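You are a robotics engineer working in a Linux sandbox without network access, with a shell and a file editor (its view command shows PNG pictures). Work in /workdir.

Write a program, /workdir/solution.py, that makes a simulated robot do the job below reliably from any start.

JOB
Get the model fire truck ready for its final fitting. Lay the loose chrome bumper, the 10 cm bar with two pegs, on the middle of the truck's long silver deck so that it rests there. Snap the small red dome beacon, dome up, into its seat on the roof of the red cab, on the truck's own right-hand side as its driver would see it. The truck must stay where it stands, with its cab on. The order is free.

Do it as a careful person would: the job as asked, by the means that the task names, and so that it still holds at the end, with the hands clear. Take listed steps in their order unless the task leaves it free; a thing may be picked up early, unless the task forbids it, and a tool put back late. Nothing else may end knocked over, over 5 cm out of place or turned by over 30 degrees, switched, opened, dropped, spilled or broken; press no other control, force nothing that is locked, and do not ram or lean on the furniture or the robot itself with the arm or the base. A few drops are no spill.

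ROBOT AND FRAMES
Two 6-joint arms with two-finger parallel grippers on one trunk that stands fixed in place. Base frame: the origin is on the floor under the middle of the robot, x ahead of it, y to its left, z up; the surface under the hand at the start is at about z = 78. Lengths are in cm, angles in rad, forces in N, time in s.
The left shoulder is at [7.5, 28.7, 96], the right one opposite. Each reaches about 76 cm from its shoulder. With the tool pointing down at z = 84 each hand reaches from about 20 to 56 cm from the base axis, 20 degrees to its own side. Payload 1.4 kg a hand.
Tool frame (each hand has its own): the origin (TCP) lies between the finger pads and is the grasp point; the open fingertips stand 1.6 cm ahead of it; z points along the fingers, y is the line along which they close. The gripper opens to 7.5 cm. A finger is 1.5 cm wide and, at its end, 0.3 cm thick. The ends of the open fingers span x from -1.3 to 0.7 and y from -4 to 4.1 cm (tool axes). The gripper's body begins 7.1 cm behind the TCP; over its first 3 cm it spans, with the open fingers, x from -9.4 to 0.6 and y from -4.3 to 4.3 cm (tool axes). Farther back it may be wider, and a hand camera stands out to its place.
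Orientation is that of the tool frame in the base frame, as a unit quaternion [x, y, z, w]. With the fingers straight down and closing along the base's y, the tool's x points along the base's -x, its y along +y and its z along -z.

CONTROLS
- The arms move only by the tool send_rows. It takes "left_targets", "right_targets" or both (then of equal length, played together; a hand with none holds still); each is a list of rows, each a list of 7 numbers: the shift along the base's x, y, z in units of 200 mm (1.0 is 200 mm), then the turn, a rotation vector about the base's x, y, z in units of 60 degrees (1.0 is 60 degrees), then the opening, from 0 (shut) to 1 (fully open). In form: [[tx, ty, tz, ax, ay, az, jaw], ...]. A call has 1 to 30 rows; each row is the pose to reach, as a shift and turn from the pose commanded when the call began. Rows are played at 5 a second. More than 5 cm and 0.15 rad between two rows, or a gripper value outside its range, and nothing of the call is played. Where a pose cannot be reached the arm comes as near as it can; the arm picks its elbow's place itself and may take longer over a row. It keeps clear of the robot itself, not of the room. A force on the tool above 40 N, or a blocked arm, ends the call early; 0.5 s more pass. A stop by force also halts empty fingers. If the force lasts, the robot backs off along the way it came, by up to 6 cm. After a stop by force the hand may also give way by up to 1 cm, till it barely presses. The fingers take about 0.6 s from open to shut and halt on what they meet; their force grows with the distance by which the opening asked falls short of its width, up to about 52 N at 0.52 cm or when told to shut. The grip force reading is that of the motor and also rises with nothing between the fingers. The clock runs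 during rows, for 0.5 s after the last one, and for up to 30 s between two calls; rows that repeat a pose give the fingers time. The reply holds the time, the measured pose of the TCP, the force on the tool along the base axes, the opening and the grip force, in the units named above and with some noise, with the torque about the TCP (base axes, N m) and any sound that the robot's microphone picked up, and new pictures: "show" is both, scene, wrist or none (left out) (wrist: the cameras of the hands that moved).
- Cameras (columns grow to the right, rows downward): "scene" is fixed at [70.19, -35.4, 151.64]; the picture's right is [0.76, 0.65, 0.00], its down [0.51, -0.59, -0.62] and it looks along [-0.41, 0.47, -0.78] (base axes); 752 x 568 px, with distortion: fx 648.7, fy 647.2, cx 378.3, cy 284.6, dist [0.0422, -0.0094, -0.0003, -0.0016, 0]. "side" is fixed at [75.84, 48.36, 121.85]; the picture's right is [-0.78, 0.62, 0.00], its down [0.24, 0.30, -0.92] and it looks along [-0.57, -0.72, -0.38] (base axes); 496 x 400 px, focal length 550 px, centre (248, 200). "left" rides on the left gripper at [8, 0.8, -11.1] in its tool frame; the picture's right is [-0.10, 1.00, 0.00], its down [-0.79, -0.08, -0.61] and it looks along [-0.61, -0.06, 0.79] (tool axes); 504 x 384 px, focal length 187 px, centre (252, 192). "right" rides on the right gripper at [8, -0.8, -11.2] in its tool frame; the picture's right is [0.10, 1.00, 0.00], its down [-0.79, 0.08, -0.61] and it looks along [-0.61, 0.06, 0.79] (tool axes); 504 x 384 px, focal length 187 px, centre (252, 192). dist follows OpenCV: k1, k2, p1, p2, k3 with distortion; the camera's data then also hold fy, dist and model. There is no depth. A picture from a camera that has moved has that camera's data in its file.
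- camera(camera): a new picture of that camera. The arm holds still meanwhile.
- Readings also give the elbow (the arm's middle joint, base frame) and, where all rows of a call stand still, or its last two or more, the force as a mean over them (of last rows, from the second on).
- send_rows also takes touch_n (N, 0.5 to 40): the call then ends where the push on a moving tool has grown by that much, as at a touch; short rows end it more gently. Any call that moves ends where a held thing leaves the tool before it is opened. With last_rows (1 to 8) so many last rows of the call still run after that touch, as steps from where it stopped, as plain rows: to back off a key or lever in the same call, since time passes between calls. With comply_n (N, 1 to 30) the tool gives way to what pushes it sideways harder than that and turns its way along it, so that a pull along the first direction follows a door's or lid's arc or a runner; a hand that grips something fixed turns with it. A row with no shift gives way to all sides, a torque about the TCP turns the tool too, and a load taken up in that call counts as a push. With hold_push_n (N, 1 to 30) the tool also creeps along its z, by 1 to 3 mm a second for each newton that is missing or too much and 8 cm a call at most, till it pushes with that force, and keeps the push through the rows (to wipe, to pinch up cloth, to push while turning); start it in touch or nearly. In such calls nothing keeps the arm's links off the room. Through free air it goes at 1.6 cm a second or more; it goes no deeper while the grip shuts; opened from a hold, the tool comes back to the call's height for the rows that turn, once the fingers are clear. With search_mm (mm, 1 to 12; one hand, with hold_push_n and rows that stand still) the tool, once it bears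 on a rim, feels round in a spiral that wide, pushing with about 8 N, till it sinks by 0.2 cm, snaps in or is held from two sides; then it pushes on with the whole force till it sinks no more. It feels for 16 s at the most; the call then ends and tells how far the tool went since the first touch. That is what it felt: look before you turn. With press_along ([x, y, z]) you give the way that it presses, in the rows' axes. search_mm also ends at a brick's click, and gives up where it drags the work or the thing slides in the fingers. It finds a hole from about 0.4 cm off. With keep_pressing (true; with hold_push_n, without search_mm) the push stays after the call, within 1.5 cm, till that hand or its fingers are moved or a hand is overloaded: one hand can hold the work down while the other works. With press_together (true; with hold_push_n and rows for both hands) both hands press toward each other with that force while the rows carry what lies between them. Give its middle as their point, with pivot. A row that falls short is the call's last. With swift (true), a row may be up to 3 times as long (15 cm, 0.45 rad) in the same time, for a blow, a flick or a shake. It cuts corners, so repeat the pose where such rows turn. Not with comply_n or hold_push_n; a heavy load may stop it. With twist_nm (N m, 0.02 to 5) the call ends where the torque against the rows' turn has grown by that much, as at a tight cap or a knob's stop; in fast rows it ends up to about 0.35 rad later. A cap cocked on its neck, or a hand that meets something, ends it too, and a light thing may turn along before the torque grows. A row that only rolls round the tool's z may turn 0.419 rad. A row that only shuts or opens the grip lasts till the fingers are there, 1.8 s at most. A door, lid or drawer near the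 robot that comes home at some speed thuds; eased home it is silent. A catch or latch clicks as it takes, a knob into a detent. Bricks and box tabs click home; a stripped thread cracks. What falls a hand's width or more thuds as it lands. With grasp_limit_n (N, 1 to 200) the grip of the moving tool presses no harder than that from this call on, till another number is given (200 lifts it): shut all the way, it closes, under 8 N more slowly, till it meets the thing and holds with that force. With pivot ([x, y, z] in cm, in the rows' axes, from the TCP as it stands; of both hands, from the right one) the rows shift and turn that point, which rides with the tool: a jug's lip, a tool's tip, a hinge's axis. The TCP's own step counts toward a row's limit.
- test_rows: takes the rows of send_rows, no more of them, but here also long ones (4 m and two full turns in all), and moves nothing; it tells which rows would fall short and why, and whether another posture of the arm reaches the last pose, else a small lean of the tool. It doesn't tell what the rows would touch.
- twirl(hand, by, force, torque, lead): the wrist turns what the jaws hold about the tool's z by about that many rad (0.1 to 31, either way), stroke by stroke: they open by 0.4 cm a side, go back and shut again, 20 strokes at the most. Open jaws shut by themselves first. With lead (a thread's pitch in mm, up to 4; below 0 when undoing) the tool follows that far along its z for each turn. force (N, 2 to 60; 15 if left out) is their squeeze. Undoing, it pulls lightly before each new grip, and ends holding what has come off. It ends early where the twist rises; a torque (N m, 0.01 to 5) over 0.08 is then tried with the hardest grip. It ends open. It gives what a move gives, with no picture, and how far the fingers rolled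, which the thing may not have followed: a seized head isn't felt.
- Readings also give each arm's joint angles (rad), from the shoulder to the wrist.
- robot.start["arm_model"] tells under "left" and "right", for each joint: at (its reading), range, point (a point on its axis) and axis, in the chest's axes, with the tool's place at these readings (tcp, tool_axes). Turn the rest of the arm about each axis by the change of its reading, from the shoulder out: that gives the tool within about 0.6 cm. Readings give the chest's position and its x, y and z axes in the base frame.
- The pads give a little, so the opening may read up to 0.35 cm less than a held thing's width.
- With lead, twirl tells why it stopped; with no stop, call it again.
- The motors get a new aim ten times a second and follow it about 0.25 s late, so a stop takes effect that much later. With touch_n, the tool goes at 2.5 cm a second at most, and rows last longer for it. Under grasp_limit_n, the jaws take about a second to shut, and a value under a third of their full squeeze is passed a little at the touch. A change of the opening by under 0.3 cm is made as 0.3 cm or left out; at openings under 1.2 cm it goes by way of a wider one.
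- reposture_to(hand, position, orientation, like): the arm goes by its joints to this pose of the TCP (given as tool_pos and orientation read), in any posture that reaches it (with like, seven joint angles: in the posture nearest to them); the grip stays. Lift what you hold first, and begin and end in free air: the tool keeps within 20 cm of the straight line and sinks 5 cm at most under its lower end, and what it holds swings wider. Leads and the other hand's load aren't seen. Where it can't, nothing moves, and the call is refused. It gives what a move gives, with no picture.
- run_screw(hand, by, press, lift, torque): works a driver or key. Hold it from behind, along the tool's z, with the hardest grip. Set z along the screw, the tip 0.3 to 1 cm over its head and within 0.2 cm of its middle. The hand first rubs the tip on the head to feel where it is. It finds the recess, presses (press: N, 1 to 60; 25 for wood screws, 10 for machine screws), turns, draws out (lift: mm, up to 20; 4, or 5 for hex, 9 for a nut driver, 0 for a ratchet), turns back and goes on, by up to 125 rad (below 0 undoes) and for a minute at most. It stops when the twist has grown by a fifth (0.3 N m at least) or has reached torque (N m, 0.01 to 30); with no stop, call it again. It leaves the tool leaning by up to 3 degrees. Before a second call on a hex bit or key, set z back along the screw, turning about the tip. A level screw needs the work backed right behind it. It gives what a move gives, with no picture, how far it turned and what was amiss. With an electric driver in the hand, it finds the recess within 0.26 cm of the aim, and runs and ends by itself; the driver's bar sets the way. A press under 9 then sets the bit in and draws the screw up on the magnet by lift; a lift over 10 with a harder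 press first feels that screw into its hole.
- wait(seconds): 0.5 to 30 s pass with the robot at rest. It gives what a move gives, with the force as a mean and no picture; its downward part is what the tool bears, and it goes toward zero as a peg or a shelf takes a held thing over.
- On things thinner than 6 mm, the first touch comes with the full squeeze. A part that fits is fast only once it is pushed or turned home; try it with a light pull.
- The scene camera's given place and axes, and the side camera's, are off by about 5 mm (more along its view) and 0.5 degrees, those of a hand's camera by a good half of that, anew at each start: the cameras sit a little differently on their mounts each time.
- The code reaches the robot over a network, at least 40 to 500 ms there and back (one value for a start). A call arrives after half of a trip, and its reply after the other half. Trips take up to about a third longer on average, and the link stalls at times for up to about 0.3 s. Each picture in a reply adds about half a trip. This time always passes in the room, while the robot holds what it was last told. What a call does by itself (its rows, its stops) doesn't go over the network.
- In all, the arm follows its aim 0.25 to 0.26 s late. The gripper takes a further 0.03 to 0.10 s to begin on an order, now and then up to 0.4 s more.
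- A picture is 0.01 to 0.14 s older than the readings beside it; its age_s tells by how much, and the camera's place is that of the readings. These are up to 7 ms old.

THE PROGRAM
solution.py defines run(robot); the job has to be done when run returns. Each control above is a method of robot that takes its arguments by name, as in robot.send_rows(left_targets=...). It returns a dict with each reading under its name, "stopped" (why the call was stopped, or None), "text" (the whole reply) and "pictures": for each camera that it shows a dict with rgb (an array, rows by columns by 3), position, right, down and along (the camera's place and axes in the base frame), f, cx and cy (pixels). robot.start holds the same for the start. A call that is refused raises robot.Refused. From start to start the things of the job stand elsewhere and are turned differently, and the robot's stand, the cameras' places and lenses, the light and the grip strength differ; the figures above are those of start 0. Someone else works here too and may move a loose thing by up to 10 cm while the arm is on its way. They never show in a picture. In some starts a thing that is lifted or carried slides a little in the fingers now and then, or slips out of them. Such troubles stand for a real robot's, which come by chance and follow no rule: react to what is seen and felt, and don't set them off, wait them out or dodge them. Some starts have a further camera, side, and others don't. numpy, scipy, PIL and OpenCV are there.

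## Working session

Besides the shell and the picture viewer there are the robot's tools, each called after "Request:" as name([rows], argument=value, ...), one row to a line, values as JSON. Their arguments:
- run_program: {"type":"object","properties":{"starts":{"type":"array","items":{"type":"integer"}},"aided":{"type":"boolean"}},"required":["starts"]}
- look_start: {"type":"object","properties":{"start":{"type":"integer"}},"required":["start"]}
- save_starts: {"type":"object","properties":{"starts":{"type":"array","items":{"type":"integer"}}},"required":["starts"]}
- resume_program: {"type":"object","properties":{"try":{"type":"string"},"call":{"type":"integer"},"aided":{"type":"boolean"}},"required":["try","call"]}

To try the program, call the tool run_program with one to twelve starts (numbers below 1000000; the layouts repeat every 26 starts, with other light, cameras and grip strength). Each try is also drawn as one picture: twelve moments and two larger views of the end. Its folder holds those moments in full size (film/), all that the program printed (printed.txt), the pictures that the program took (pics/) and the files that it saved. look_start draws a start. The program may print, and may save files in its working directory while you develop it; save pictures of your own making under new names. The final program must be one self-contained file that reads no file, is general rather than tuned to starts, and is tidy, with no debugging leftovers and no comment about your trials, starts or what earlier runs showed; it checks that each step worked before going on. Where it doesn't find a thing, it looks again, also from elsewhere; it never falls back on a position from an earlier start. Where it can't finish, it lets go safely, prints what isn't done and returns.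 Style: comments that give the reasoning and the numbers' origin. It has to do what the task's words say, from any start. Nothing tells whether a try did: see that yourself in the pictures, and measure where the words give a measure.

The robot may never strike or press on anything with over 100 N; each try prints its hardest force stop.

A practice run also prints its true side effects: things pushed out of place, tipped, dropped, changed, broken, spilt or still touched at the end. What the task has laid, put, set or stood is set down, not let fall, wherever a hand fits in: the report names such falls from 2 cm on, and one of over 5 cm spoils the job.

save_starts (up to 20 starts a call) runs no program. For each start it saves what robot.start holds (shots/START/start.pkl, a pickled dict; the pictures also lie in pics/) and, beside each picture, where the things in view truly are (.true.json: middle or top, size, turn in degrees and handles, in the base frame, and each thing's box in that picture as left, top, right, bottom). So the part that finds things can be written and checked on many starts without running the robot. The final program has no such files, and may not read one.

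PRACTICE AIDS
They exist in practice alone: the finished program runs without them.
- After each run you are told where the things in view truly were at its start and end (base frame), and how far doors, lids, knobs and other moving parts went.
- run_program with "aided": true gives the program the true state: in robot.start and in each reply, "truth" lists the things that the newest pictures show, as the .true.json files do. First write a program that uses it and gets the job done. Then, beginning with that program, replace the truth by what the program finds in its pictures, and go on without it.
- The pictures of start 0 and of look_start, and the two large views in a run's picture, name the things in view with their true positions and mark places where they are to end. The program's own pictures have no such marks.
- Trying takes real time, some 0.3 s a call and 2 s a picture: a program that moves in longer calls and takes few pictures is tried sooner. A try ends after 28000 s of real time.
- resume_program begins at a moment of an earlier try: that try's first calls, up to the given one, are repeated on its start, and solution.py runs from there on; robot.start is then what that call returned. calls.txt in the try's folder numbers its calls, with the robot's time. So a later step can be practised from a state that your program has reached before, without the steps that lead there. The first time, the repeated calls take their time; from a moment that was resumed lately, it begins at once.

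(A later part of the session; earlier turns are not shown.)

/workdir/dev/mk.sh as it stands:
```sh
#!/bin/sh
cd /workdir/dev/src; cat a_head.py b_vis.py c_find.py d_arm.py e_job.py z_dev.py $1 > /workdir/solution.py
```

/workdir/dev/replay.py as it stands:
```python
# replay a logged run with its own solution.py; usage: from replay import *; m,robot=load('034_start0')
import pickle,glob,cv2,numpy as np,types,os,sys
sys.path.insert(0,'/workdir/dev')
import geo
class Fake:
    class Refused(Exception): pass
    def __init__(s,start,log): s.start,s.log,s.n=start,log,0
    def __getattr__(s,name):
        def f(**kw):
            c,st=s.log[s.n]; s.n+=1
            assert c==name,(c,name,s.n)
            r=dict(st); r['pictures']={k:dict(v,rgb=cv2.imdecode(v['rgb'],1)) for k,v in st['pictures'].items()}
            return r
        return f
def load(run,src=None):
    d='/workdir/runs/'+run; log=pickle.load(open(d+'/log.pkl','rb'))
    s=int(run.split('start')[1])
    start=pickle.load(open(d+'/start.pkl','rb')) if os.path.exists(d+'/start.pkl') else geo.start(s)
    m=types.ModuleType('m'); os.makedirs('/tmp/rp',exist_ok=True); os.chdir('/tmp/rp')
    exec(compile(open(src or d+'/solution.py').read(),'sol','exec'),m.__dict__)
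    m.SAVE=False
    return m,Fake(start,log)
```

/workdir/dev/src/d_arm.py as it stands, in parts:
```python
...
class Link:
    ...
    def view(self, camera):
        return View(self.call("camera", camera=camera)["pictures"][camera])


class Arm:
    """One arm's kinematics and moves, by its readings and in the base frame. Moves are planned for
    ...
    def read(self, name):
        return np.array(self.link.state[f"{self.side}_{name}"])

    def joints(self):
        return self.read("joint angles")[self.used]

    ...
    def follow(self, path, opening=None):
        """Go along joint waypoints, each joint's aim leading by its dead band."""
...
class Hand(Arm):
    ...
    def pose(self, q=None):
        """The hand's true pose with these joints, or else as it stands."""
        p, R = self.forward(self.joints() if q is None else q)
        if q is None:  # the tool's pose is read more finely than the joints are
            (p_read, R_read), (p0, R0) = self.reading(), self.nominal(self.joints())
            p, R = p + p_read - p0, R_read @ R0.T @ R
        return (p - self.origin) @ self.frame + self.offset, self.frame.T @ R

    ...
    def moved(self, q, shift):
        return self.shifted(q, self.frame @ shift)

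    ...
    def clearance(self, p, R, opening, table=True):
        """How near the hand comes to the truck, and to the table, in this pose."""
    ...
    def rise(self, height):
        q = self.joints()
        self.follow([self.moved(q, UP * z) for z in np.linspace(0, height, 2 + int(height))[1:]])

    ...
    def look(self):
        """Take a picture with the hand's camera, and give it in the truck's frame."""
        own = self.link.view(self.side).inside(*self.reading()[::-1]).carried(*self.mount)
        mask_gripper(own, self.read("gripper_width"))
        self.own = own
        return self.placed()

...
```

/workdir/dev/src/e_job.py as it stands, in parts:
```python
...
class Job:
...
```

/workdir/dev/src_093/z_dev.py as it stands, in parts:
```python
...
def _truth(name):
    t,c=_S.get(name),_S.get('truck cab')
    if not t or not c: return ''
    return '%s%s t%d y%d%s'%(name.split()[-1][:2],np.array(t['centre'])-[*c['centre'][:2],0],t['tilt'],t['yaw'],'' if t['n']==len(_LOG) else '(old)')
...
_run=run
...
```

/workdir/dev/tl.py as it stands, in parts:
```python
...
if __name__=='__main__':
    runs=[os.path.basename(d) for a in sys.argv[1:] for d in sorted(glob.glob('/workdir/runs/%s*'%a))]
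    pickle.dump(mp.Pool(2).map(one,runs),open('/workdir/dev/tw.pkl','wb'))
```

```bash
cd /workdir/dev; cat > v1.py <<'E'
from replay import *
m,robot=load('098_start189'); m.note=lambda *a:None
np.set_printoptions(precision=1,suppress=True,linewidth=200)
send=m.Arm.send
def s(self,aims,*a,**k):
    if robot.n==141:
        print('start',self.pose()[0])
        for i,q in enumerate(aims):
            p,R=self.pose(q); b=np.array(self.load.balls)[:3,:3]@R.T+p
            print(i+1,p,b.ravel(),'%.1f'%self.clearance(p,R,0,False),q.round(2).tolist())
        try: send(self,aims,*a,**k)
        finally:
            p,R=self.pose(); print('end',p,(np.array(self.load.balls)[:3,:3]@R.T+p).ravel()); os._exit(0)
    return send(self,aims,*a,**k)
m.Arm.send=s
m._run(robot)
E
python3 -u v1.py | tail -32
```

```text
   #108 heard: snap
start [ 11.7 -17.   80.3]
1 [ 11.7 -16.7  81.6] [  8.5 -12.8  80.8  12.4 -13.8  80.8  16.3 -14.8  80.8] 2.5 [0.38, 1.27, 0.54, 0.97, 0.96, -0.88]
2 [ 11.4 -16.6  81.8] [  8.3 -12.6  80.9  12.2 -13.7  80.9  16.  -14.8  80.9] 2.0 [0.39, 1.25, 0.57, 0.95, 0.98, -0.84]
3 [ 10.9 -16.5  82.7] [  8.1 -12.4  81.8  11.9 -13.7  81.8  15.7 -15.   81.7] 2.0 [0.41, 1.2, 0.62, 0.94, 1.03, -0.77]
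4 [ 10.4 -16.4  83.6] [  7.9 -12.1  82.7  11.6 -13.7  82.6  15.2 -15.2  82.6] 1.9 [0.42, 1.15, 0.67, 0.92, 1.08, -0.7]
5 [  9.9 -16.3  84.6] [  7.6 -11.9  83.6  11.2 -13.7  83.5  14.8 -15.5  83.5] 1.6 [0.44, 1.1, 0.73, 0.91, 1.13, -0.64]
6 [  9.3 -16.2  85.5] [  7.3 -11.7  84.5  10.8 -13.7  84.4  14.2 -15.7  84.4] 1.4 [0.45, 1.06, 0.78, 0.89, 1.18, -0.57]
7 [  8.7 -16.2  86.5] [  7.  -11.5  85.4  10.3 -13.8  85.3  13.6 -16.   85.3] 1.6 [0.47, 1.01, 0.83, 0.87, 1.22, -0.5]
8 [  8.1 -16.2  87.4] [  6.7 -11.4  86.2   9.9 -13.9  86.2  13.  -16.4  86.2] 2.0 [0.48, 0.96, 0.89, 0.86, 1.27, -0.43]
9 [  7.4 -16.2  88.3] [  6.4 -11.4  87.1   9.3 -14.   87.1  12.3 -16.7  87.2] 2.6 [0.5, 0.91, 0.94, 0.84, 1.32, -0.36]
10 [  6.7 -16.2  89.2] [  6.  -11.3  88.    8.8 -14.2  88.1  11.6 -17.1  88.1] 3.3 [0.51, 0.86, 0.99, 0.83, 1.37, -0.29]
11 [  6.  -16.3  90.1] [  5.6 -11.4  88.9   8.2 -14.4  89.   10.8 -17.5  89. ] 3.3 [0.53, 0.82, 1.05, 0.81, 1.42, -0.22]
12 [  5.2 -16.3  91. ] [  5.3 -11.4  89.7   7.6 -14.7  89.8  10.  -17.9  89.9] 3.6 [0.54, 0.77, 1.1, 0.79, 1.47, -0.16]
13 [  4.5 -16.5  91.9] [  4.9 -11.6  90.6   7.  -14.9  90.7   9.1 -18.3  90.8] 4.1 [0.56, 0.72, 1.15, 0.78, 1.52, -0.09]
14 [  3.7 -16.6  92.7] [  4.4 -11.7  91.5   6.3 -15.3  91.6   8.2 -18.8  91.7] 4.6 [0.57, 0.67, 1.2, 0.76, 1.57, -0.02]
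15 [  3.  -16.8  93.5] [  4.  -12.   92.3   5.7 -15.6  92.4   7.3 -19.3  92.6] 5.3 [0.58, 0.62, 1.26, 0.74, 1.62, 0.05]
16 [  2.2 -17.   94.3] [  3.6 -12.2  93.2   5.  -16.   93.3   6.4 -19.8  93.4] 6.1 [0.6, 0.57, 1.31, 0.73, 1.67, 0.12]
17 [  1.4 -17.2  95. ] [  3.1 -12.6  94.    4.3 -16.4  94.1   5.4 -20.3  94.2] 6.9 [0.61, 0.53, 1.36, 0.71, 1.72, 0.19]
18 [  0.6 -17.5  95.7] [  2.7 -13.   94.9   3.5 -16.9  94.9   4.4 -20.8  95. ] 7.7 [0.63, 0.48, 1.42, 0.7, 1.76, 0.26]
19 [ -0.2 -17.9  96.4] [  2.2 -13.5  95.7   2.8 -17.4  95.7   3.4 -21.4  95.7] 8.6 [0.64, 0.43, 1.47, 0.68, 1.81, 0.32]
20 [ -1.  -18.2  97.1] [  1.8 -14.   96.5   2.1 -18.   96.4   2.4 -21.9  96.4] 9.6 [0.66, 0.38, 1.52, 0.66, 1.86, 0.39]
21 [ -1.7 -18.6  97.7] [  1.3 -14.5  97.3   1.3 -18.5  97.2   1.4 -22.5  97. ] 10.6 [0.67, 0.33, 1.58, 0.65, 1.91, 0.46]
22 [ -1.6 -18.5  94.7] [  1.4 -14.4  94.2   1.5 -18.4  94.1   1.5 -22.4  94. ] 7.6 [0.67, 0.39, 1.6, 0.6, 1.91, 0.47]
23 [ -1.4 -18.7  92.9] [  1.7 -14.7  92.3   1.7 -18.7  92.2   1.7 -22.7  92.2] 6.1 [0.67, 0.41, 1.63, 0.56, 1.91, 0.47]
24 [ -1.4 -18.7  91.1] [  1.7 -14.7  90.4   1.7 -18.7  90.4   1.7 -22.7  90.4] 4.7 [0.67, 0.44, 1.66, 0.52, 1.91, 0.47]
25 [ -1.5 -18.8  89.3] [  1.6 -14.8  88.6   1.6 -18.8  88.6   1.6 -22.8  88.6] 3.4 [0.67, 0.47, 1.69, 0.48, 1.91, 0.48]
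26 [ -1.7 -18.8  87.5] [  1.4 -14.8  86.7   1.4 -18.8  86.7   1.4 -22.8  86.7] 1.8 [0.67, 0.49, 1.72, 0.44, 1.91, 0.48]
27 [ -1.7 -18.8  87.5] [  1.4 -14.8  86.7   1.4 -18.8  86.7   1.4 -22.8  86.7] 1.8 [0.67, 0.49, 1.72, 0.44, 1.91, 0.48]
   #142 stopped in row 9 (right hand): the held thing left the tool; the commanded pose is now the measured one
end [  7.5 -16.4  86.7] [  6.3 -11.6  85.5   9.4 -14.2  85.5  12.4 -16.8  85.5]
```

```bash
cd /workdir/dev; sed -n 138,144p ../runs/098_start189/calls.txt | cut -c1-150; cat > xa.py <<'E'

RESUME=('098_start189',141)
_send=Arm.send
def _s(self,aims,*a,**k):
    if len(_LOG)==141:
        for i in range(12):
            _send(self,aims[i:i+1],*a,**k); self.look(); p,R=self.pose()
            print(i,p,self.read('gripper_width'),self.read('wrist_force'),_truth('chrome bumper'),_S['truck cab']['centre'],flush=True)
        raise SystemExit
    return _send(self,aims,*a,**k)
Arm.send=_s
_run3=run
def run(robot):
    try: _run3(robot)
    except SystemExit: pass
E
./mk.sh ../xa.py
```

```text
138 264.1 s camera
139 266.0 s send_rows
140 267.5 s send_rows
141 267.9 s camera
142 271.4 s send_rows
143 273.3 s send_rows
144 275.4 s send_rows
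```

Request:
resume_program(try="098_start189", call=141, aided=true)

```text
start 189: the program ran to its end; ended at 460 s after 56 calls; force stops 0; side effects: none; picture: runs/099_start189/film.png
truly, at the start (base frame, cm): chrome bumper middle [56.9, 0.3, 79.4], turned -93.0 degrees; truck deck top [45.2, -3.8, 83.8], turned -90.0 degrees; truck cab middle [45.0, 14.8, 83.8], turned -90.0 degrees; front left wheel middle [40.8, 12.5, 80.1], turned to -0.0 degrees (shut 0.0, open 360.0); boom rest middle [45.0, 7.4, 85.1], turned -90.0 degrees; front right wheel middle [49.2, 12.5, 80.1], turned to -0.0 degrees (shut 0.0, open 360.0); model fire truck middle [44.9, -2.9, 82.1], turned -90.0 degrees; roof beacon middle [57.0, 12.0, 78.6], turned -90.0 degrees; rear left wheel middle [41.5, -15.4, 80.1], turned to -0.0 degrees (shut 0.0, open 360.0); rear right wheel middle [48.4, -15.4, 80.1], turned to -0.0 degrees (shut 0.0, open 360.0); wax tin middle [65.5, -43.0, 78.7], turned -90.0 degrees; dusting brush middle [60.7, -63.4, 78.5], turned -89.0 degrees
truly, at the end (base frame, cm): chrome bumper middle [55.6, 3.1, 79.4], turned 82.0 degrees; truck deck top [45.2, -3.6, 83.8], turned -90.0 degrees; truck cab middle [44.9, 15.1, 83.8], turned -89.0 degrees; roof beacon middle [47.5, 15.6, 87.7], turned -67.0 degrees; rear left wheel middle [41.6, -15.2, 80.1], turned to -5.6 degrees (shut 0.0, open 360.0); rear right wheel middle [48.5, -15.2, 80.1], turned to -5.6 degrees (shut 0.0, open 360.0); boom rest middle [45.0, 7.6, 85.1], turned -90.0 degrees; front right wheel middle [49.2, 12.7, 80.1], turned to -5.6 degrees (shut 0.0, open 360.0)
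truly, parts that move: front left wheel turns from 0 (shut) to 360 (open) degrees: -0 at the start, -5.5 to -0 on the way, -5.5 at the end; front right wheel turns from 0 (shut) to 360 (open) degrees: -0 at the start, -5.6 to -0 on the way, -5.6 at the end; rear left wheel turns from 0 (shut) to 360 (open) degrees: -0 at the start, -5.6 to -0 on the way, -5.6 at the end; rear right wheel turns from 0 (shut) to 360 (open) degrees: -0 at the start, -5.7 to -0 on the way, -5.6 at the end; magnifier head turns from -15 (shut) to 60 (open) degrees: -0 at the start, -0 to -0 on the way, -0 at the end
   #108 heard: snap
0 [ 11.62 -16.88  81.23] 2.58 [-5.3 -2.4  0.1] bu[ 12.3 -14.7  81. ] t2 y-98 [44.9, 15.1, 83.8]
1 [ 11.31 -16.75  81.  ] 2.58 [-0.7 -0.1 -2.3] bu[ 11.9 -14.7  80.5] t1 y-100 [44.9, 15.1, 83.8]
2 [ 10.72 -16.65  81.58] 2.58 [ 3.2  1.1 -0.7] bu[ 11.3 -14.7  80.8] t2 y-103 [44.9, 15.1, 83.8]
3 [ 10.54 -16.5   82.89] 2.58 [ 0.1 -0.9 -0.1] bu[ 11.6 -14.5  82.3] t2 y-107 [44.9, 15.1, 83.8]
4 [  9.91 -16.46  83.63] 1.75 [ 6.2  1.9 -0.5] bu[ 10.7 -12.   79.4] t120 y82 [44.9, 15.1, 83.8]
   #152 stopped in row 1 (right hand): the held thing left the tool; the commanded pose is now the measured one
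Setback: the right arm was stopped: stopped in row 1 (right hand): the held thing left the tool; the commanded pose is now the measured one
Setback: the bumper is not to be seen
Setback: the bumper is not to be seen
Setback: the bumper is not to be seen
Setback: the bumper is not to be seen
Setback: the bumper is not to be seen
Not done: the bumper is not in the deck's middle
```

```bash
cd /workdir/dev; ./mk.sh; tail -3 ../runs/099_start189/notes.txt | cut -c1-250; python3 - <<'E'
import pickle,cv2,numpy as np
ims=[]
for r in ('098_start189','099_start189'):
    L=pickle.load(open('/workdir/runs/%s/log.pkl'%r,'rb'))
    seen=set()
    for n,(c,s) in enumerate(L):
        if n<(143 if '098' in r else 153): continue
        for k,p in s['pictures'].items():
            t=[t for t in s['truth'] if t['name']=='chrome bumper']
            if k in seen or not t: continue
            seen.add(k); im=cv2.imdecode(p['rgb'],1); c=np.array(t[0]['centre'])-p['position']
            u=int(p['cx']+p['f']*(c@p['right'])/(c@p['along'])); v=int(p['cy']+p['f']*(c@p['down'])/(c@p['along']))
            print(r,n+1,k,t[0])
            im=cv2.copyMakeBorder(im,70,70,70,70,0)[v+70-50:v+70+50,u+70-60:u+70+60]
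            ims.append(cv2.putText(cv2.resize(im,(420,350),interpolation=cv2.INTER_CUBIC),k+' %d'%(n+1),(3,15),0,.5,(255,255,0)))
while len(ims)%3: ims.append(ims[0]*0)
cv2.imwrite('m.png',np.vstack([np.hstack(ims[i:i+3]) for i in range(0,len(ims),3)])[...,::-1])
E
```

```text
#197 sight bumper 0.23 [  2.17 -18.5   83.8 ] None bu[ 10.7 -12.   79.4] t120 y82
#197 TROUBLE lay_bumper the bumper is not to be seen <l dp[0.27 0.02 0.34] dR[-0.3 -0.2  3.8] be[ 2.6  0.5 87.7] t0 y-67> bu[ 10.7 -12.   79.4] t120 y82 
#197 cpu 43.72 
098_start189 147 side {'name': 'chrome bumper', 'centre': [54.8, 1.2, 79.9], 'size': [3.7, 9.6, 2.5], 'yaw': -11.0, 'tilt': 90, 'foot_top_z': [77.8, 81.9]}
098_start189 149 left {'name': 'chrome bumper', 'centre': [54.8, 1.2, 79.9], 'size': [3.7, 9.6, 2.5], 'yaw': -11.0, 'tilt': 90, 'foot_top_z': [77.8, 81.9]}
098_start189 152 right {'name': 'chrome bumper', 'centre': [54.8, 1.2, 79.9], 'size': [3.7, 9.6, 2.5], 'yaw': -11.0, 'tilt': 90, 'foot_top_z': [77.8, 81.9]}
098_start189 154 scene {'name': 'chrome bumper', 'centre': [54.8, 1.2, 79.9], 'size': [3.7, 9.6, 2.5], 'yaw': -11.0, 'tilt': 90, 'foot_top_z': [77.8, 81.9]}
099_start189 158 side {'name': 'chrome bumper', 'centre': [55.6, 3.1, 79.4], 'size': [3.7, 9.6, 2.5], 'yaw': 82.0, 'tilt': 120, 'foot_top_z': [77.2, 81.7]}
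099_start189 160 left {'name': 'chrome bumper', 'centre': [55.6, 3.1, 79.4], 'size': [3.7, 9.6, 2.5], 'yaw': 82.0, 'tilt': 120, 'foot_top_z': [77.2, 81.7]}
099_start189 163 right {'name': 'chrome bumper', 'centre': [55.6, 3.1, 79.4], 'size': [3.7, 9.6, 2.5], 'yaw': 82.0, 'tilt': 120, 'foot_top_z': [77.2, 81.7]}
099_start189 165 scene {'name': 'chrome bumper', 'centre': [55.6, 3.1, 79.4], 'size': [3.7, 9.6, 2.5], 'yaw': 82.0, 'tilt': 120, 'foot_top_z': [77.2, 81.7]}
```

View /workdir/dev/m.png

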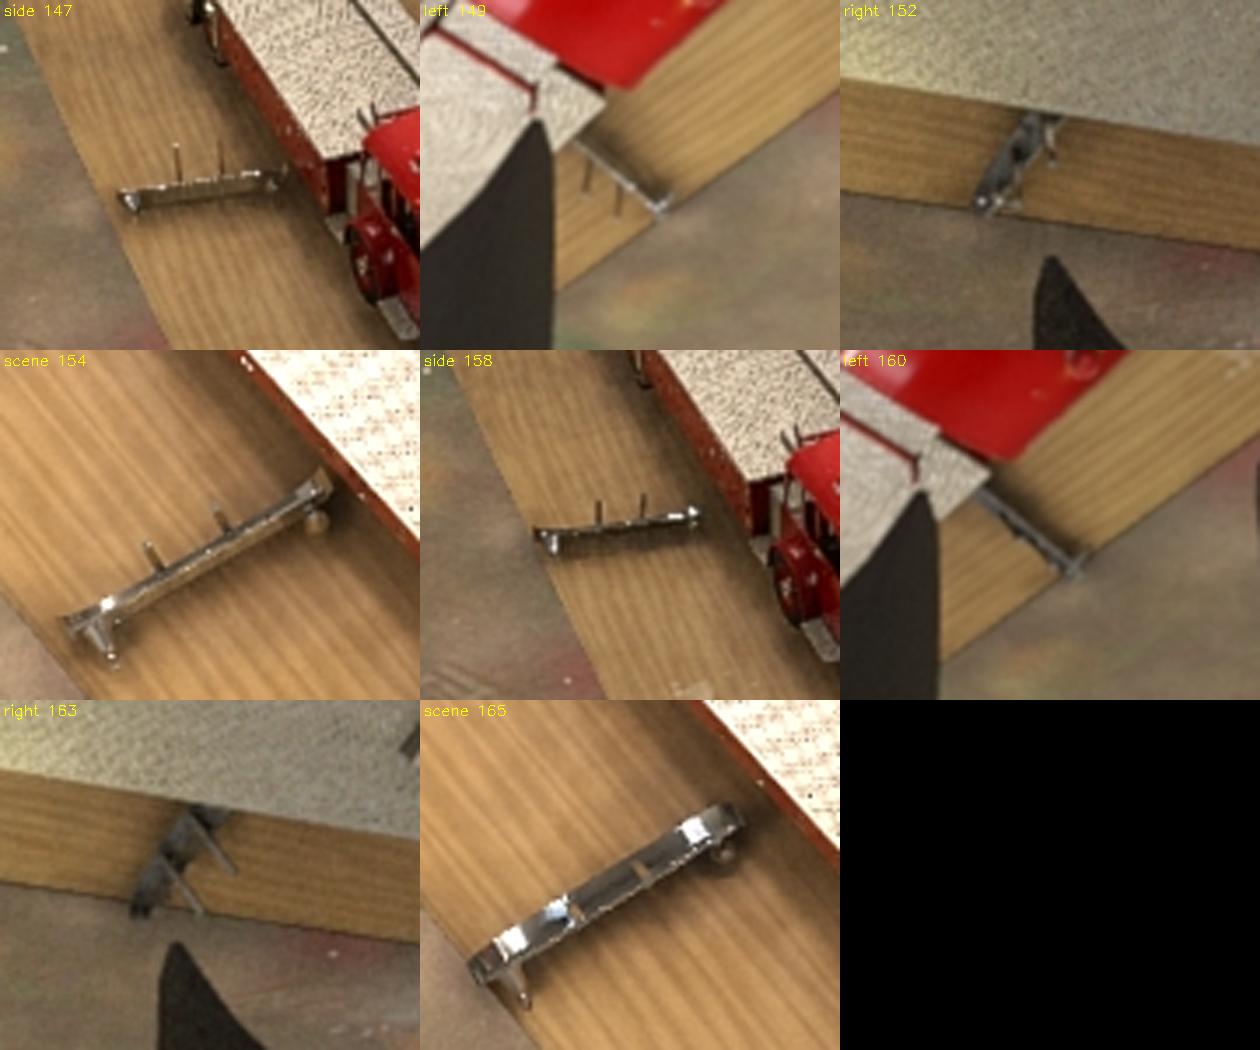

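```bash
cd /workdir/dev; grep -n -B3 -A6 "lifted bumper" ../runs/042_start17/notes.txt | cut -c1-200 | head -40; cat > xa.py <<'E'

RESUME=('098_start189',141)
_send=Arm.send
_busy=[]
def _s(self,aims,*a,**k):
    if len(_LOG)==141 and not _busy:
        _busy.append(1)
        def show(w):
            self.look(); p,R=self.pose()
            print(w,p,self.read('gripper_width'),self.read('wrist_force'),_truth('chrome bumper'),flush=True)
        try:
            self.rise(1); show('up')
            for i in range(4):
                self.follow([self.moved(self.joints(),np.array([0.5,-1.5,0.1]))]); show('back')
            for i in range(4):
                q=self.joints(); q[5]+=0.1*(1 if i%2 else -1); self.follow([q]); show('turn')
            for i in range(7):
                self.rise(1); show('up')
        except Trouble as t: print(t)
        raise SystemExit
    return _send(self,aims,*a,**k)
Arm.send=_s
_run3=run
def run(robot):
    try: _run3(robot)
    except SystemExit: pass
E
./mk.sh ../xa.py
```

```text
64-#90   track bumper None bu[ 13.2 -26.9  79.2] t0 y172
65-#90   home_in [ 0.03 -0.16  0.  ] 
66-#91 closed bumper 0.14 [0.37 0.15 1.75] bu[ 14.3 -27.1  80.2] t63 y161
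67:#93 lifted bumper 0.12 bu[ 14.4 -27.2  82.9] t63 y166
68-#99 cpu 9.60 
```

Request:
resume_program(try="098_start189", call=141, aided=true)

```text
start 189: the program ran to its end; ended at 316 s after 32 calls; force stops 0; side effects: bumper is still touched; picture: runs/100_start189/film.png
truly, at the start (base frame, cm): chrome bumper middle [56.9, 0.3, 79.4], turned -93.0 degrees; truck deck top [45.2, -3.8, 83.8], turned -90.0 degrees; truck cab middle [45.0, 14.8, 83.8], turned -90.0 degrees; front left wheel middle [40.8, 12.5, 80.1], turned to -0.0 degrees (shut 0.0, open 360.0); boom rest middle [45.0, 7.4, 85.1], turned -90.0 degrees; front right wheel middle [49.2, 12.5, 80.1], turned to -0.0 degrees (shut 0.0, open 360.0); model fire truck middle [44.9, -2.9, 82.1], turned -90.0 degrees; roof beacon middle [57.0, 12.0, 78.6], turned -90.0 degrees; rear left wheel middle [41.5, -15.4, 80.1], turned to -0.0 degrees (shut 0.0, open 360.0); rear right wheel middle [48.4, -15.4, 80.1], turned to -0.0 degrees (shut 0.0, open 360.0); wax tin middle [65.5, -43.0, 78.7], turned -90.0 degrees; dusting brush middle [60.7, -63.4, 78.5], turned -89.0 degrees
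truly, at the end (base frame, cm): chrome bumper middle [58.9, -5.2, 87.6], turned -102.0 degrees; truck deck top [45.2, -3.6, 83.8], turned -90.0 degrees; truck cab middle [44.9, 15.1, 83.8], turned -89.0 degrees; rear right wheel middle [48.5, -15.2, 80.1], turned to -5.6 degrees (shut 0.0, open 360.0); model fire truck middle [44.9, -2.7, 82.1], turned -90.0 degrees; boom rest middle [45.0, 7.6, 85.1], turned -90.0 degrees; front right wheel middle [49.2, 12.7, 80.1], turned to -5.6 degrees (shut 0.0, open 360.0); roof beacon middle [47.5, 15.6, 87.7], turned -67.0 degrees; front left wheel middle [40.8, 12.7, 80.1], turned to -5.5 degrees (shut 0.0, open 360.0); ladder bracket middle [86.4, 1.6, 78.5], turned 63.0 degrees; ladder bracket middle [86.3, 3.9, 78.5], turned -98.0 degrees; pin drill middle [90.7, -18.8, 78.7], turned -90.0 degrees; headlight bezel middle [92.6, 2.2, 78.6], turned -75.0 degrees; wax tin middle [65.5, -43.0, 78.7], turned -90.0 degrees; headlight bezel middle [93.8, 0.0, 78.6], turned -115.0 degrees; mirror head middle [85.2, 18.0, 78.5], turned -90.0 degrees
truly, parts that move: front left wheel turns from 0 (shut) to 360 (open) degrees: -0 at the start, -5.5 to -0 on the way, -5.5 at the end; front right wheel turns from 0 (shut) to 360 (open) degrees: -0 at the start, -5.6 to -0 on the way, -5.6 at the end; rear left wheel turns from 0 (shut) to 360 (open) degrees: -0 at the start, -0 to -0 on the way, -0 at the end; rear right wheel turns from 0 (shut) to 360 (open) degrees: -0 at the start, -5.6 to -0 on the way, -5.6 at the end
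   #108 heard: snap
up [ 11.62 -16.97  80.71] 2.58 [ 2.3  0.2 -2.4] bu[ 11.9 -14.9  80.3] t2 y-97
back [ 11.92 -18.43  80.73] 2.58 [-10.1  -2.2   0.9] bu[ 12.3 -16.   80.7] t3 y-97
back [ 12.65 -20.06  81.14] 2.58 [10.4  3.5 -0.9] bu[ 12.7 -17.5  79.9] t13 y-99
back [ 12.95 -21.64  81.37] 2.58 [-7.2 -1.5 -0.4] bu[ 13.4 -18.9  80.6] t12 y-100
back [ 13.83 -22.97  82.21] 2.58 [ 2.4  0.6 -1.2] bu[ 14.3 -20.2  81.4] t12 y-100
turn [ 14.15 -23.07  82.23] 2.58 [-1.1  0.9 -0.2] bu[ 14.5 -20.2  81.5] t13 y-97
turn [ 13.8  -22.93  82.62] 2.58 [-2.3  0.3 -1. ] bu[ 14.3 -20.1  81.9] t12 y-100
turn [ 14.38 -23.02  82.95] 2.58 [3.  0.6 1.7] bu[ 14.7 -20.2  82.2] t13 y-97
turn [ 13.8  -22.95  82.5 ] 2.58 [-0.5  0.  -0.4] bu[ 14.3 -20.2  81.8] t12 y-100
up [ 13.75 -22.98  82.85] 2.58 [ 5.   1.3 -1. ] bu[ 14.1 -20.2  82.1] t12 y-100
up [ 13.77 -22.92  84.19] 2.58 [ 9.1  1.8 -0.7] bu[ 14.1 -20.2  83.3] t12 y-100
up [ 13.75 -22.94  85.07] 2.58 [4.9 1.8 0.3] bu[ 14.1 -20.2  84.2] t12 y-101
up [ 13.69 -23.01  86.17] 2.58 [-1.3 -0.6 -1.9] bu[ 14.1 -20.2  85.4] t11 y-101
up [ 13.94 -22.92  87.8 ] 2.58 [6.5 1.  1. ] bu[ 14.4 -20.1  87. ] t11 y-101
up [ 13.55 -23.    87.55] 2.58 [-1.   0.4 -1. ] bu[ 14.  -20.3  86.7] t11 y-101
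up [ 13.5  -23.01  88.36] 2.58 [-6.7 -1.5 -2.8] bu[ 14.  -20.3  87.5] t11 y-102
```

```bash
cd /workdir/dev; python3 - <<'E'
s=open('xa.py').read()
a=s.index("            self.rise(1); show('up')"); b=s.index("        except Trouble")
s=s[:a]+"""            print(_S['model fire truck'])
            for i in range(7):
                self.rise(1); show('up'); self.link.view('side')
"""+s[b:]
open('xa.py','w').write(s)
E
./mk.sh ../xa.py
```

```text
(no output)
```

Request:
resume_program(try="098_start189", call=141, aided=true)

```text
start 189: the program ran to its end; ended at 296 s after 10 calls; force stops 0; side effects: chrome bumper was let fall 3 cm into its place; picture: runs/101_start189/film.png
truly, at the start (base frame, cm): chrome bumper middle [56.9, 0.3, 79.4], turned -93.0 degrees; truck deck top [45.2, -3.8, 83.8], turned -90.0 degrees; truck cab middle [45.0, 14.8, 83.8], turned -90.0 degrees; front left wheel middle [40.8, 12.5, 80.1], turned to -0.0 degrees (shut 0.0, open 360.0); boom rest middle [45.0, 7.4, 85.1], turned -90.0 degrees; front right wheel middle [49.2, 12.5, 80.1], turned to -0.0 degrees (shut 0.0, open 360.0); model fire truck middle [44.9, -2.9, 82.1], turned -90.0 degrees; roof beacon middle [57.0, 12.0, 78.6], turned -90.0 degrees; rear left wheel middle [41.5, -15.4, 80.1], turned to -0.0 degrees (shut 0.0, open 360.0); rear right wheel middle [48.4, -15.4, 80.1], turned to -0.0 degrees (shut 0.0, open 360.0); wax tin middle [65.5, -43.0, 78.7], turned -90.0 degrees; dusting brush middle [60.7, -63.4, 78.5], turned -89.0 degrees
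truly, at the end (base frame, cm): chrome bumper middle [56.5, -1.1, 79.4], turned -97.0 degrees; truck deck top [45.2, -3.6, 83.8], turned -90.0 degrees; truck cab middle [44.9, 15.1, 83.8], turned -89.0 degrees; model fire truck middle [44.9, -2.7, 82.1], turned -90.0 degrees; boom rest middle [45.0, 7.6, 85.1], turned -90.0 degrees; rear right wheel middle [48.5, -15.2, 80.1], turned to -5.6 degrees (shut 0.0, open 360.0); front right wheel middle [49.2, 12.7, 80.1], turned to -5.6 degrees (shut 0.0, open 360.0); roof beacon middle [47.5, 15.6, 87.7], turned -67.0 degrees; front left wheel middle [40.8, 12.7, 80.1], turned to -5.5 degrees (shut 0.0, open 360.0); ladder bracket middle [86.4, 1.6, 78.5], turned 63.0 degrees; ladder bracket middle [86.3, 3.9, 78.5], turned -98.0 degrees; ladder bracket middle [86.0, 7.6, 78.5], turned 129.0 degrees; mirror head middle [85.2, 18.0, 78.5], turned -90.0 degrees; pin drill middle [90.7, -18.8, 78.7], turned -90.0 degrees; paper towel middle [93.3, 9.6, 78.3], its own corners [[82.6, 22.7, 78.3], [83.6, -4.1, 78.7], [104.0, -3.9, 78.3], [103.1, 23.5, 78.3]], 100% lying open; paper towel middle [95.3, 10.6, 78.4], its own corners [[85.8, 24.3, 78.4], [84.3, -2.7, 78.4], [104.7, -3.6, 78.4], [106.0, 24.7, 78.3]], 100% lying open
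truly, parts that move: front left wheel turns from 0 (shut) to 360 (open) degrees: -0 at the start, -5.5 to -0 on the way, -5.5 at the end; front right wheel turns from 0 (shut) to 360 (open) degrees: -0 at the start, -5.6 to -0 on the way, -5.6 at the end; rear left wheel turns from 0 (shut) to 360 (open) degrees: -0 at the start, -0 to -0 on the way, -0 at the end; rear right wheel turns from 0 (shut) to 360 (open) degrees: -0 at the start, -5.6 to -0 on the way, -5.6 at the end
   #108 heard: snap
{'name': 'model fire truck', 'centre': [44.9, -2.7, 82.1], 'size': [45.2, 10.1, 6.6], 'yaw': -90.0, 'tilt': 0, 'foot_top_z': [78.7, 85.4], 'n': 141}
up [ 11.61 -16.97  80.73] 2.58 [ 2.9  0.4 -2.6] bu[ 11.9 -14.8  80.3] t2 y-97
up [ 11.8  -16.89  82.15] 2.58 [ 5.3  1.8 -0.1] bu[ 12.1 -14.8  81.7] t3 y-97
up [ 11.66 -16.99  82.47] 2.58 [ 3.6  1.6 -1.3] bu[ 11.9 -14.8  82.1] t3 y-97
   #151 stopped in row 3 (right hand): the held thing left the tool; the commanded pose is now the measured one
the right arm was stopped: stopped in row 3 (right hand): the held thing left the tool; the commanded pose is now the measured one
```

```bash
cd /workdir/dev; ./mk.sh; sed -n '/released/,$p' ../runs/098_start186/notes.txt | cut -c1-170 | head -40
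```

```text
#74 released <l dp[1.64 1.72 0.08] dR[ 1.8  2.6 -1.2] be[ 2.6  0.4 87.7] t0 y-64> True 
#79 sight bumper 0.85 [ 10.12 -35.02  78.  ] ([ 10.05 -34.96  78.  ] 0.41) bu[ 10.9 -34.3  79.2] t0 y24
#81 lookout <r dp[-1.41  1.56  0.3 ] dR[-5.1 -0.3  3.1] be[ 2.6  0.4 87.7] t0 y-64> 
#81 sight bumper 0.58 [  9.81 -34.83  78.  ] ([  9.88 -34.75  77.99] 3.55) bu[ 10.9 -34.3  79.2] t0 y24
#81 plan right (55.32 (-90 (-0.15 0 0) 2.80 0) 0 4 0) 
#84 sight bumper 0.94 [ 10.15 -34.83  77.5 ] ([ 10.3  -34.96  77.93] 0.41) bu[ 10.9 -34.3  79.2] t0 y24
#84 TROUBLE lay_bumper the bumper has been moved <l dp[1.64 1.72 0.08] dR[ 1.8  2.6 -1.2] be[ 2.6  0.4 87.7] t0 y-64> bu[ 10.9 -34.3  79.2] t0 y24 
#88 sight bumper 0.45 [ 10.19 -34.76  78.  ] ([ 10.05 -34.66  78.  ] 0.41) bu[ 10.9 -34.3  79.2] t0 y24
#90 lookout <r dp[-1.35  1.68  0.39] dR[-5.2 -0.3  3.2] be[ 2.6  0.4 87.7] t0 y-64> 
#90 sight bumper 0.55 [  9.87 -34.76  78.  ] ([  9.87 -34.73  78.  ] 3.54) bu[ 10.9 -34.3  79.2] t0 y24
#90 plan right (60.09 (90 (-0.15 0 0) 2.80 0) 0 0 4) 
#92 sight bumper 0.76 [ 10.58 -34.81  77.5 ] ([ 10.44 -34.67  77.92] 0.42) bu[ 10.9 -34.3  79.2] t0 y24
#92 TROUBLE lay_bumper the bumper has been moved <l dp[1.64 1.72 0.08] dR[ 1.8  2.6 -1.2] be[ 2.6  0.4 87.7] t0 y-64> bu[ 10.9 -34.3  79.2] t0 y24 
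#96 lookout <l dp[1.67 1.64 0.12] dR[ 1.9  2.7 -1.4] be[ 2.6  0.4 87.7] t0 y-64> 
#97 sight bumper 0.22 [ -3.41 -10.28  83.8 ] None bu[ 10.9 -34.3  79.2] t0 y24
#99 lookout <r dp[-1.42  1.59  0.38] dR[-5.3 -0.4  3.1] be[ 2.6  0.4 87.7] t0 y-64> 
#100 sight bumper 0.57 [  9.81 -34.81  78.  ] ([  9.88 -34.74  78.  ] 3.55) bu[ 10.9 -34.3  79.2] t0 y24
#102 lookout <r dp[-1.37  1.66  0.41] dR[-5.2 -0.2  3.1] be[ 2.6  0.4 87.7] t0 y-64> 
#102 sight bumper 0.52 [  9.87 -34.74  78.  ] ([  9.87 -34.74  78.  ] 0.41) bu[ 10.9 -34.3  79.2] t0 y24
#102 plan right (48.21 (0 (2.00 0 0) 3.90 8) 0 16 0) 
#104 sight bumper 0.64 [ 10.49 -34.64  77.5 ] ([ 10.41 -34.74  77.76] 0.41) bu[ 10.9 -34.3  79.2] t0 y24
#106   track bumper ([ 10.05 -34.67  77.84] 0.40) bu[ 10.9 -34.3  79.2] t0 y24
#106   home_in [ 0.26 -0.14  0.22] 
#108   track bumper ([ 10.08 -34.63  77.71] 0.40) bu[ 10.9 -34.3  79.2] t0 y24
#108   home_in [0.08 0.21 0.17] 
#110   track bumper ([ 10.08 -34.58  77.8 ] 0.40) bu[ 10.9 -34.3  79.2] t0 y24
#110   home_in [ 0.06  0.08 -0.03] 
#111 touch <r dp[-1.78  1.74  0.41] dR[-5.2 -0.2  3.2] be[ 2.6  0.4 87.7] t0 y-64(old)> 0.90 -0.00 
#113   track bumper ([ 10.13 -34.58  77.82] 0.40) bu[ 10.9 -34.3  79.2] t0 y24
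#113   home_in [ 0.01  0.09 -0.  ] 
#114 closed bumper 2.58 [2.02 0.   1.31] bu[ 10.9 -34.3  79.2] t0 y25
#116 lifted bumper 2.58 bu[ 10.8 -34.3  79.8] t0 y25
#118 over deck 2.58 <r dp[-1.33  1.67  0.55] dR[-5.2 -0.2  3.2] be[ 2.6  0.4 87.7] t0 y-64> 
#119   home_in [-0.44  0.1  -0.08] 
#120   home_in [-0.27  0.14 -0.18] 
#121   home_in [-0.12  0.01  0.01] 
#122 touch <r dp[-1.33  1.67  0.55] dR[-5.2 -0.2  3.2] be[ 2.6  0.4 87.7] t0 y-64> 0.90 0.16 
#124 down bumper 2.58 bu[  0.3 -18.4  85.1] t2 y1
#130 lookout <l dp[1.17 1.71 0.11] dR[ 0.9  3.  -1.5] be[ 2.6  0.4 87.7] t0 y-64> 
#131 sight bumper 0.29 [ -0.8 -18.4  83.8] ([ -0.64 -18.43  83.8 ] -0.00) bu[  0.3 -18.4  85. ] t0 y1
```

```bash
cd /workdir/dev; cp -r src src_098; cat u1.py; cat sub.py
```

```text
# fixed-camera bumper search offline: score and truth
import sys,glob,pickle,cv2,numpy as np,types
sys.path.insert(0,'/workdir/dev')
from multiprocessing import Pool
def one(d):
    cv2.setNumThreads(1)
    m=types.ModuleType('m'); exec(compile(''.join(open('/workdir/dev/src/'+f).read() for f in ('a_head.py','b_vis.py','c_find.py','d_arm.py','e_job.py')),'s','exec'),m.__dict__)
    log=pickle.load(open(d+'/log.pkl','rb')); out=[]
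    cab=None; tr={}
    for n,(c,st) in enumerate(log):
        for t in st.get('truth') or []: tr[t['name']]=t
        for name,p in st['pictures'].items():
            if name not in('scene','side') or 'truck cab' not in tr: continue
            cab=np.array([*tr['truck cab']['centre'][:2],0])
            v=m.View(dict(p,rgb=cv2.imdecode(p['rgb'],1))).inside(np.eye(3),cab); v=m.Job.align_fixed(v) or v
            a=m.find_bumper(v,m.DECK_MIDDLE,21,m.DECK_Z); b=m.find_bumper(v,m.TABLE_MIDDLE,34,m.TABLE)
            t=np.array(tr['chrome bumper']['centre'])-cab
            ok=lambda f: np.hypot(*(f[1]-t)[:2])<2.5 and abs(f[1][2]-t[2])<3
            r=m.Job.sight_bumper(v,[(m.DECK_MIDDLE,21),(m.TABLE_MIDDLE,34)])
            out.append('%s %d %s truth %s deck %.2f %s table %.2f %s -> %s'%(d[-12:],n,name,'deck' if t[2]>83 else 'table',a[0],'T' if ok(a) else 'F',b[0],'T' if ok(b) else 'F','none' if not r else 'ok' if ok((0,r[0])) else 'WRONG'))
    return out
if __name__=='__main__':
    ds=sorted(sum((glob.glob('/workdir/runs/%s_*'%r) for r in sys.argv[1:]),[]))
    with Pool(2) as P:
        for o in P.imap(one,ds): print('\n'.join(o),flush=True)
def sub(p,pairs):
    p='/workdir/dev/src/'+p; s=open(p).read()
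    for a,b in pairs:
        assert s.count(a)==1,(p,a,s.count(a))
        s=s.replace(a,b)
    open(p,'w').write(s)
```

```bash
cd /workdir/dev; cat > v2.py <<'E'
# collect the views handed to sight_bumper, with the truth
from replay import *
from multiprocessing import Pool
import io,contextlib
def one(run):
    cv2.setNumThreads(1)
    try: m,robot=load(run)
    except Exception as e: return []
    m.note=lambda *a:None; out=[]
    f=m.Job.sight_bumper
    def g(view,areas,*a,**k):
        t,c=m._S.get('chrome bumper'),m._S.get('truck cab')
        out.append((run,robot.n,{k:(v.astype(np.float16) if k in('red','green','blue','clear','redness') else v) for k,v in view.__dict__.items()},np.array(t['centre'])-[*c['centre'][:2],0],t['yaw'],t['tilt'],len(areas),a))
        return f(view,areas,*a,**k)
    m.Job.sight_bumper=staticmethod(g)
    try:
        with contextlib.redirect_stdout(io.StringIO()): m._run(robot)
    except Exception as e: print(run,'ended',repr(e)[:80])
    return out
if __name__=='__main__':
    runs=[os.path.basename(d) for r in sys.argv[2:] for d in sorted(glob.glob('/workdir/runs/%s*'%r))]
    R=sum(Pool(2).map(one,runs,1),[]); print(len(R)); pickle.dump(R,open('/workdir/dev/'+sys.argv[1],'wb'))
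E
time python3 v2.py sb1.pkl 098_ 099_; ls -la sb1.pkl
```

```text
99
-rw-r--r-- 1 agent agent 264616069 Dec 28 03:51 sb1.pkl
real	2m57.486s
user	5m15.251s
sys	0m3.486s
```

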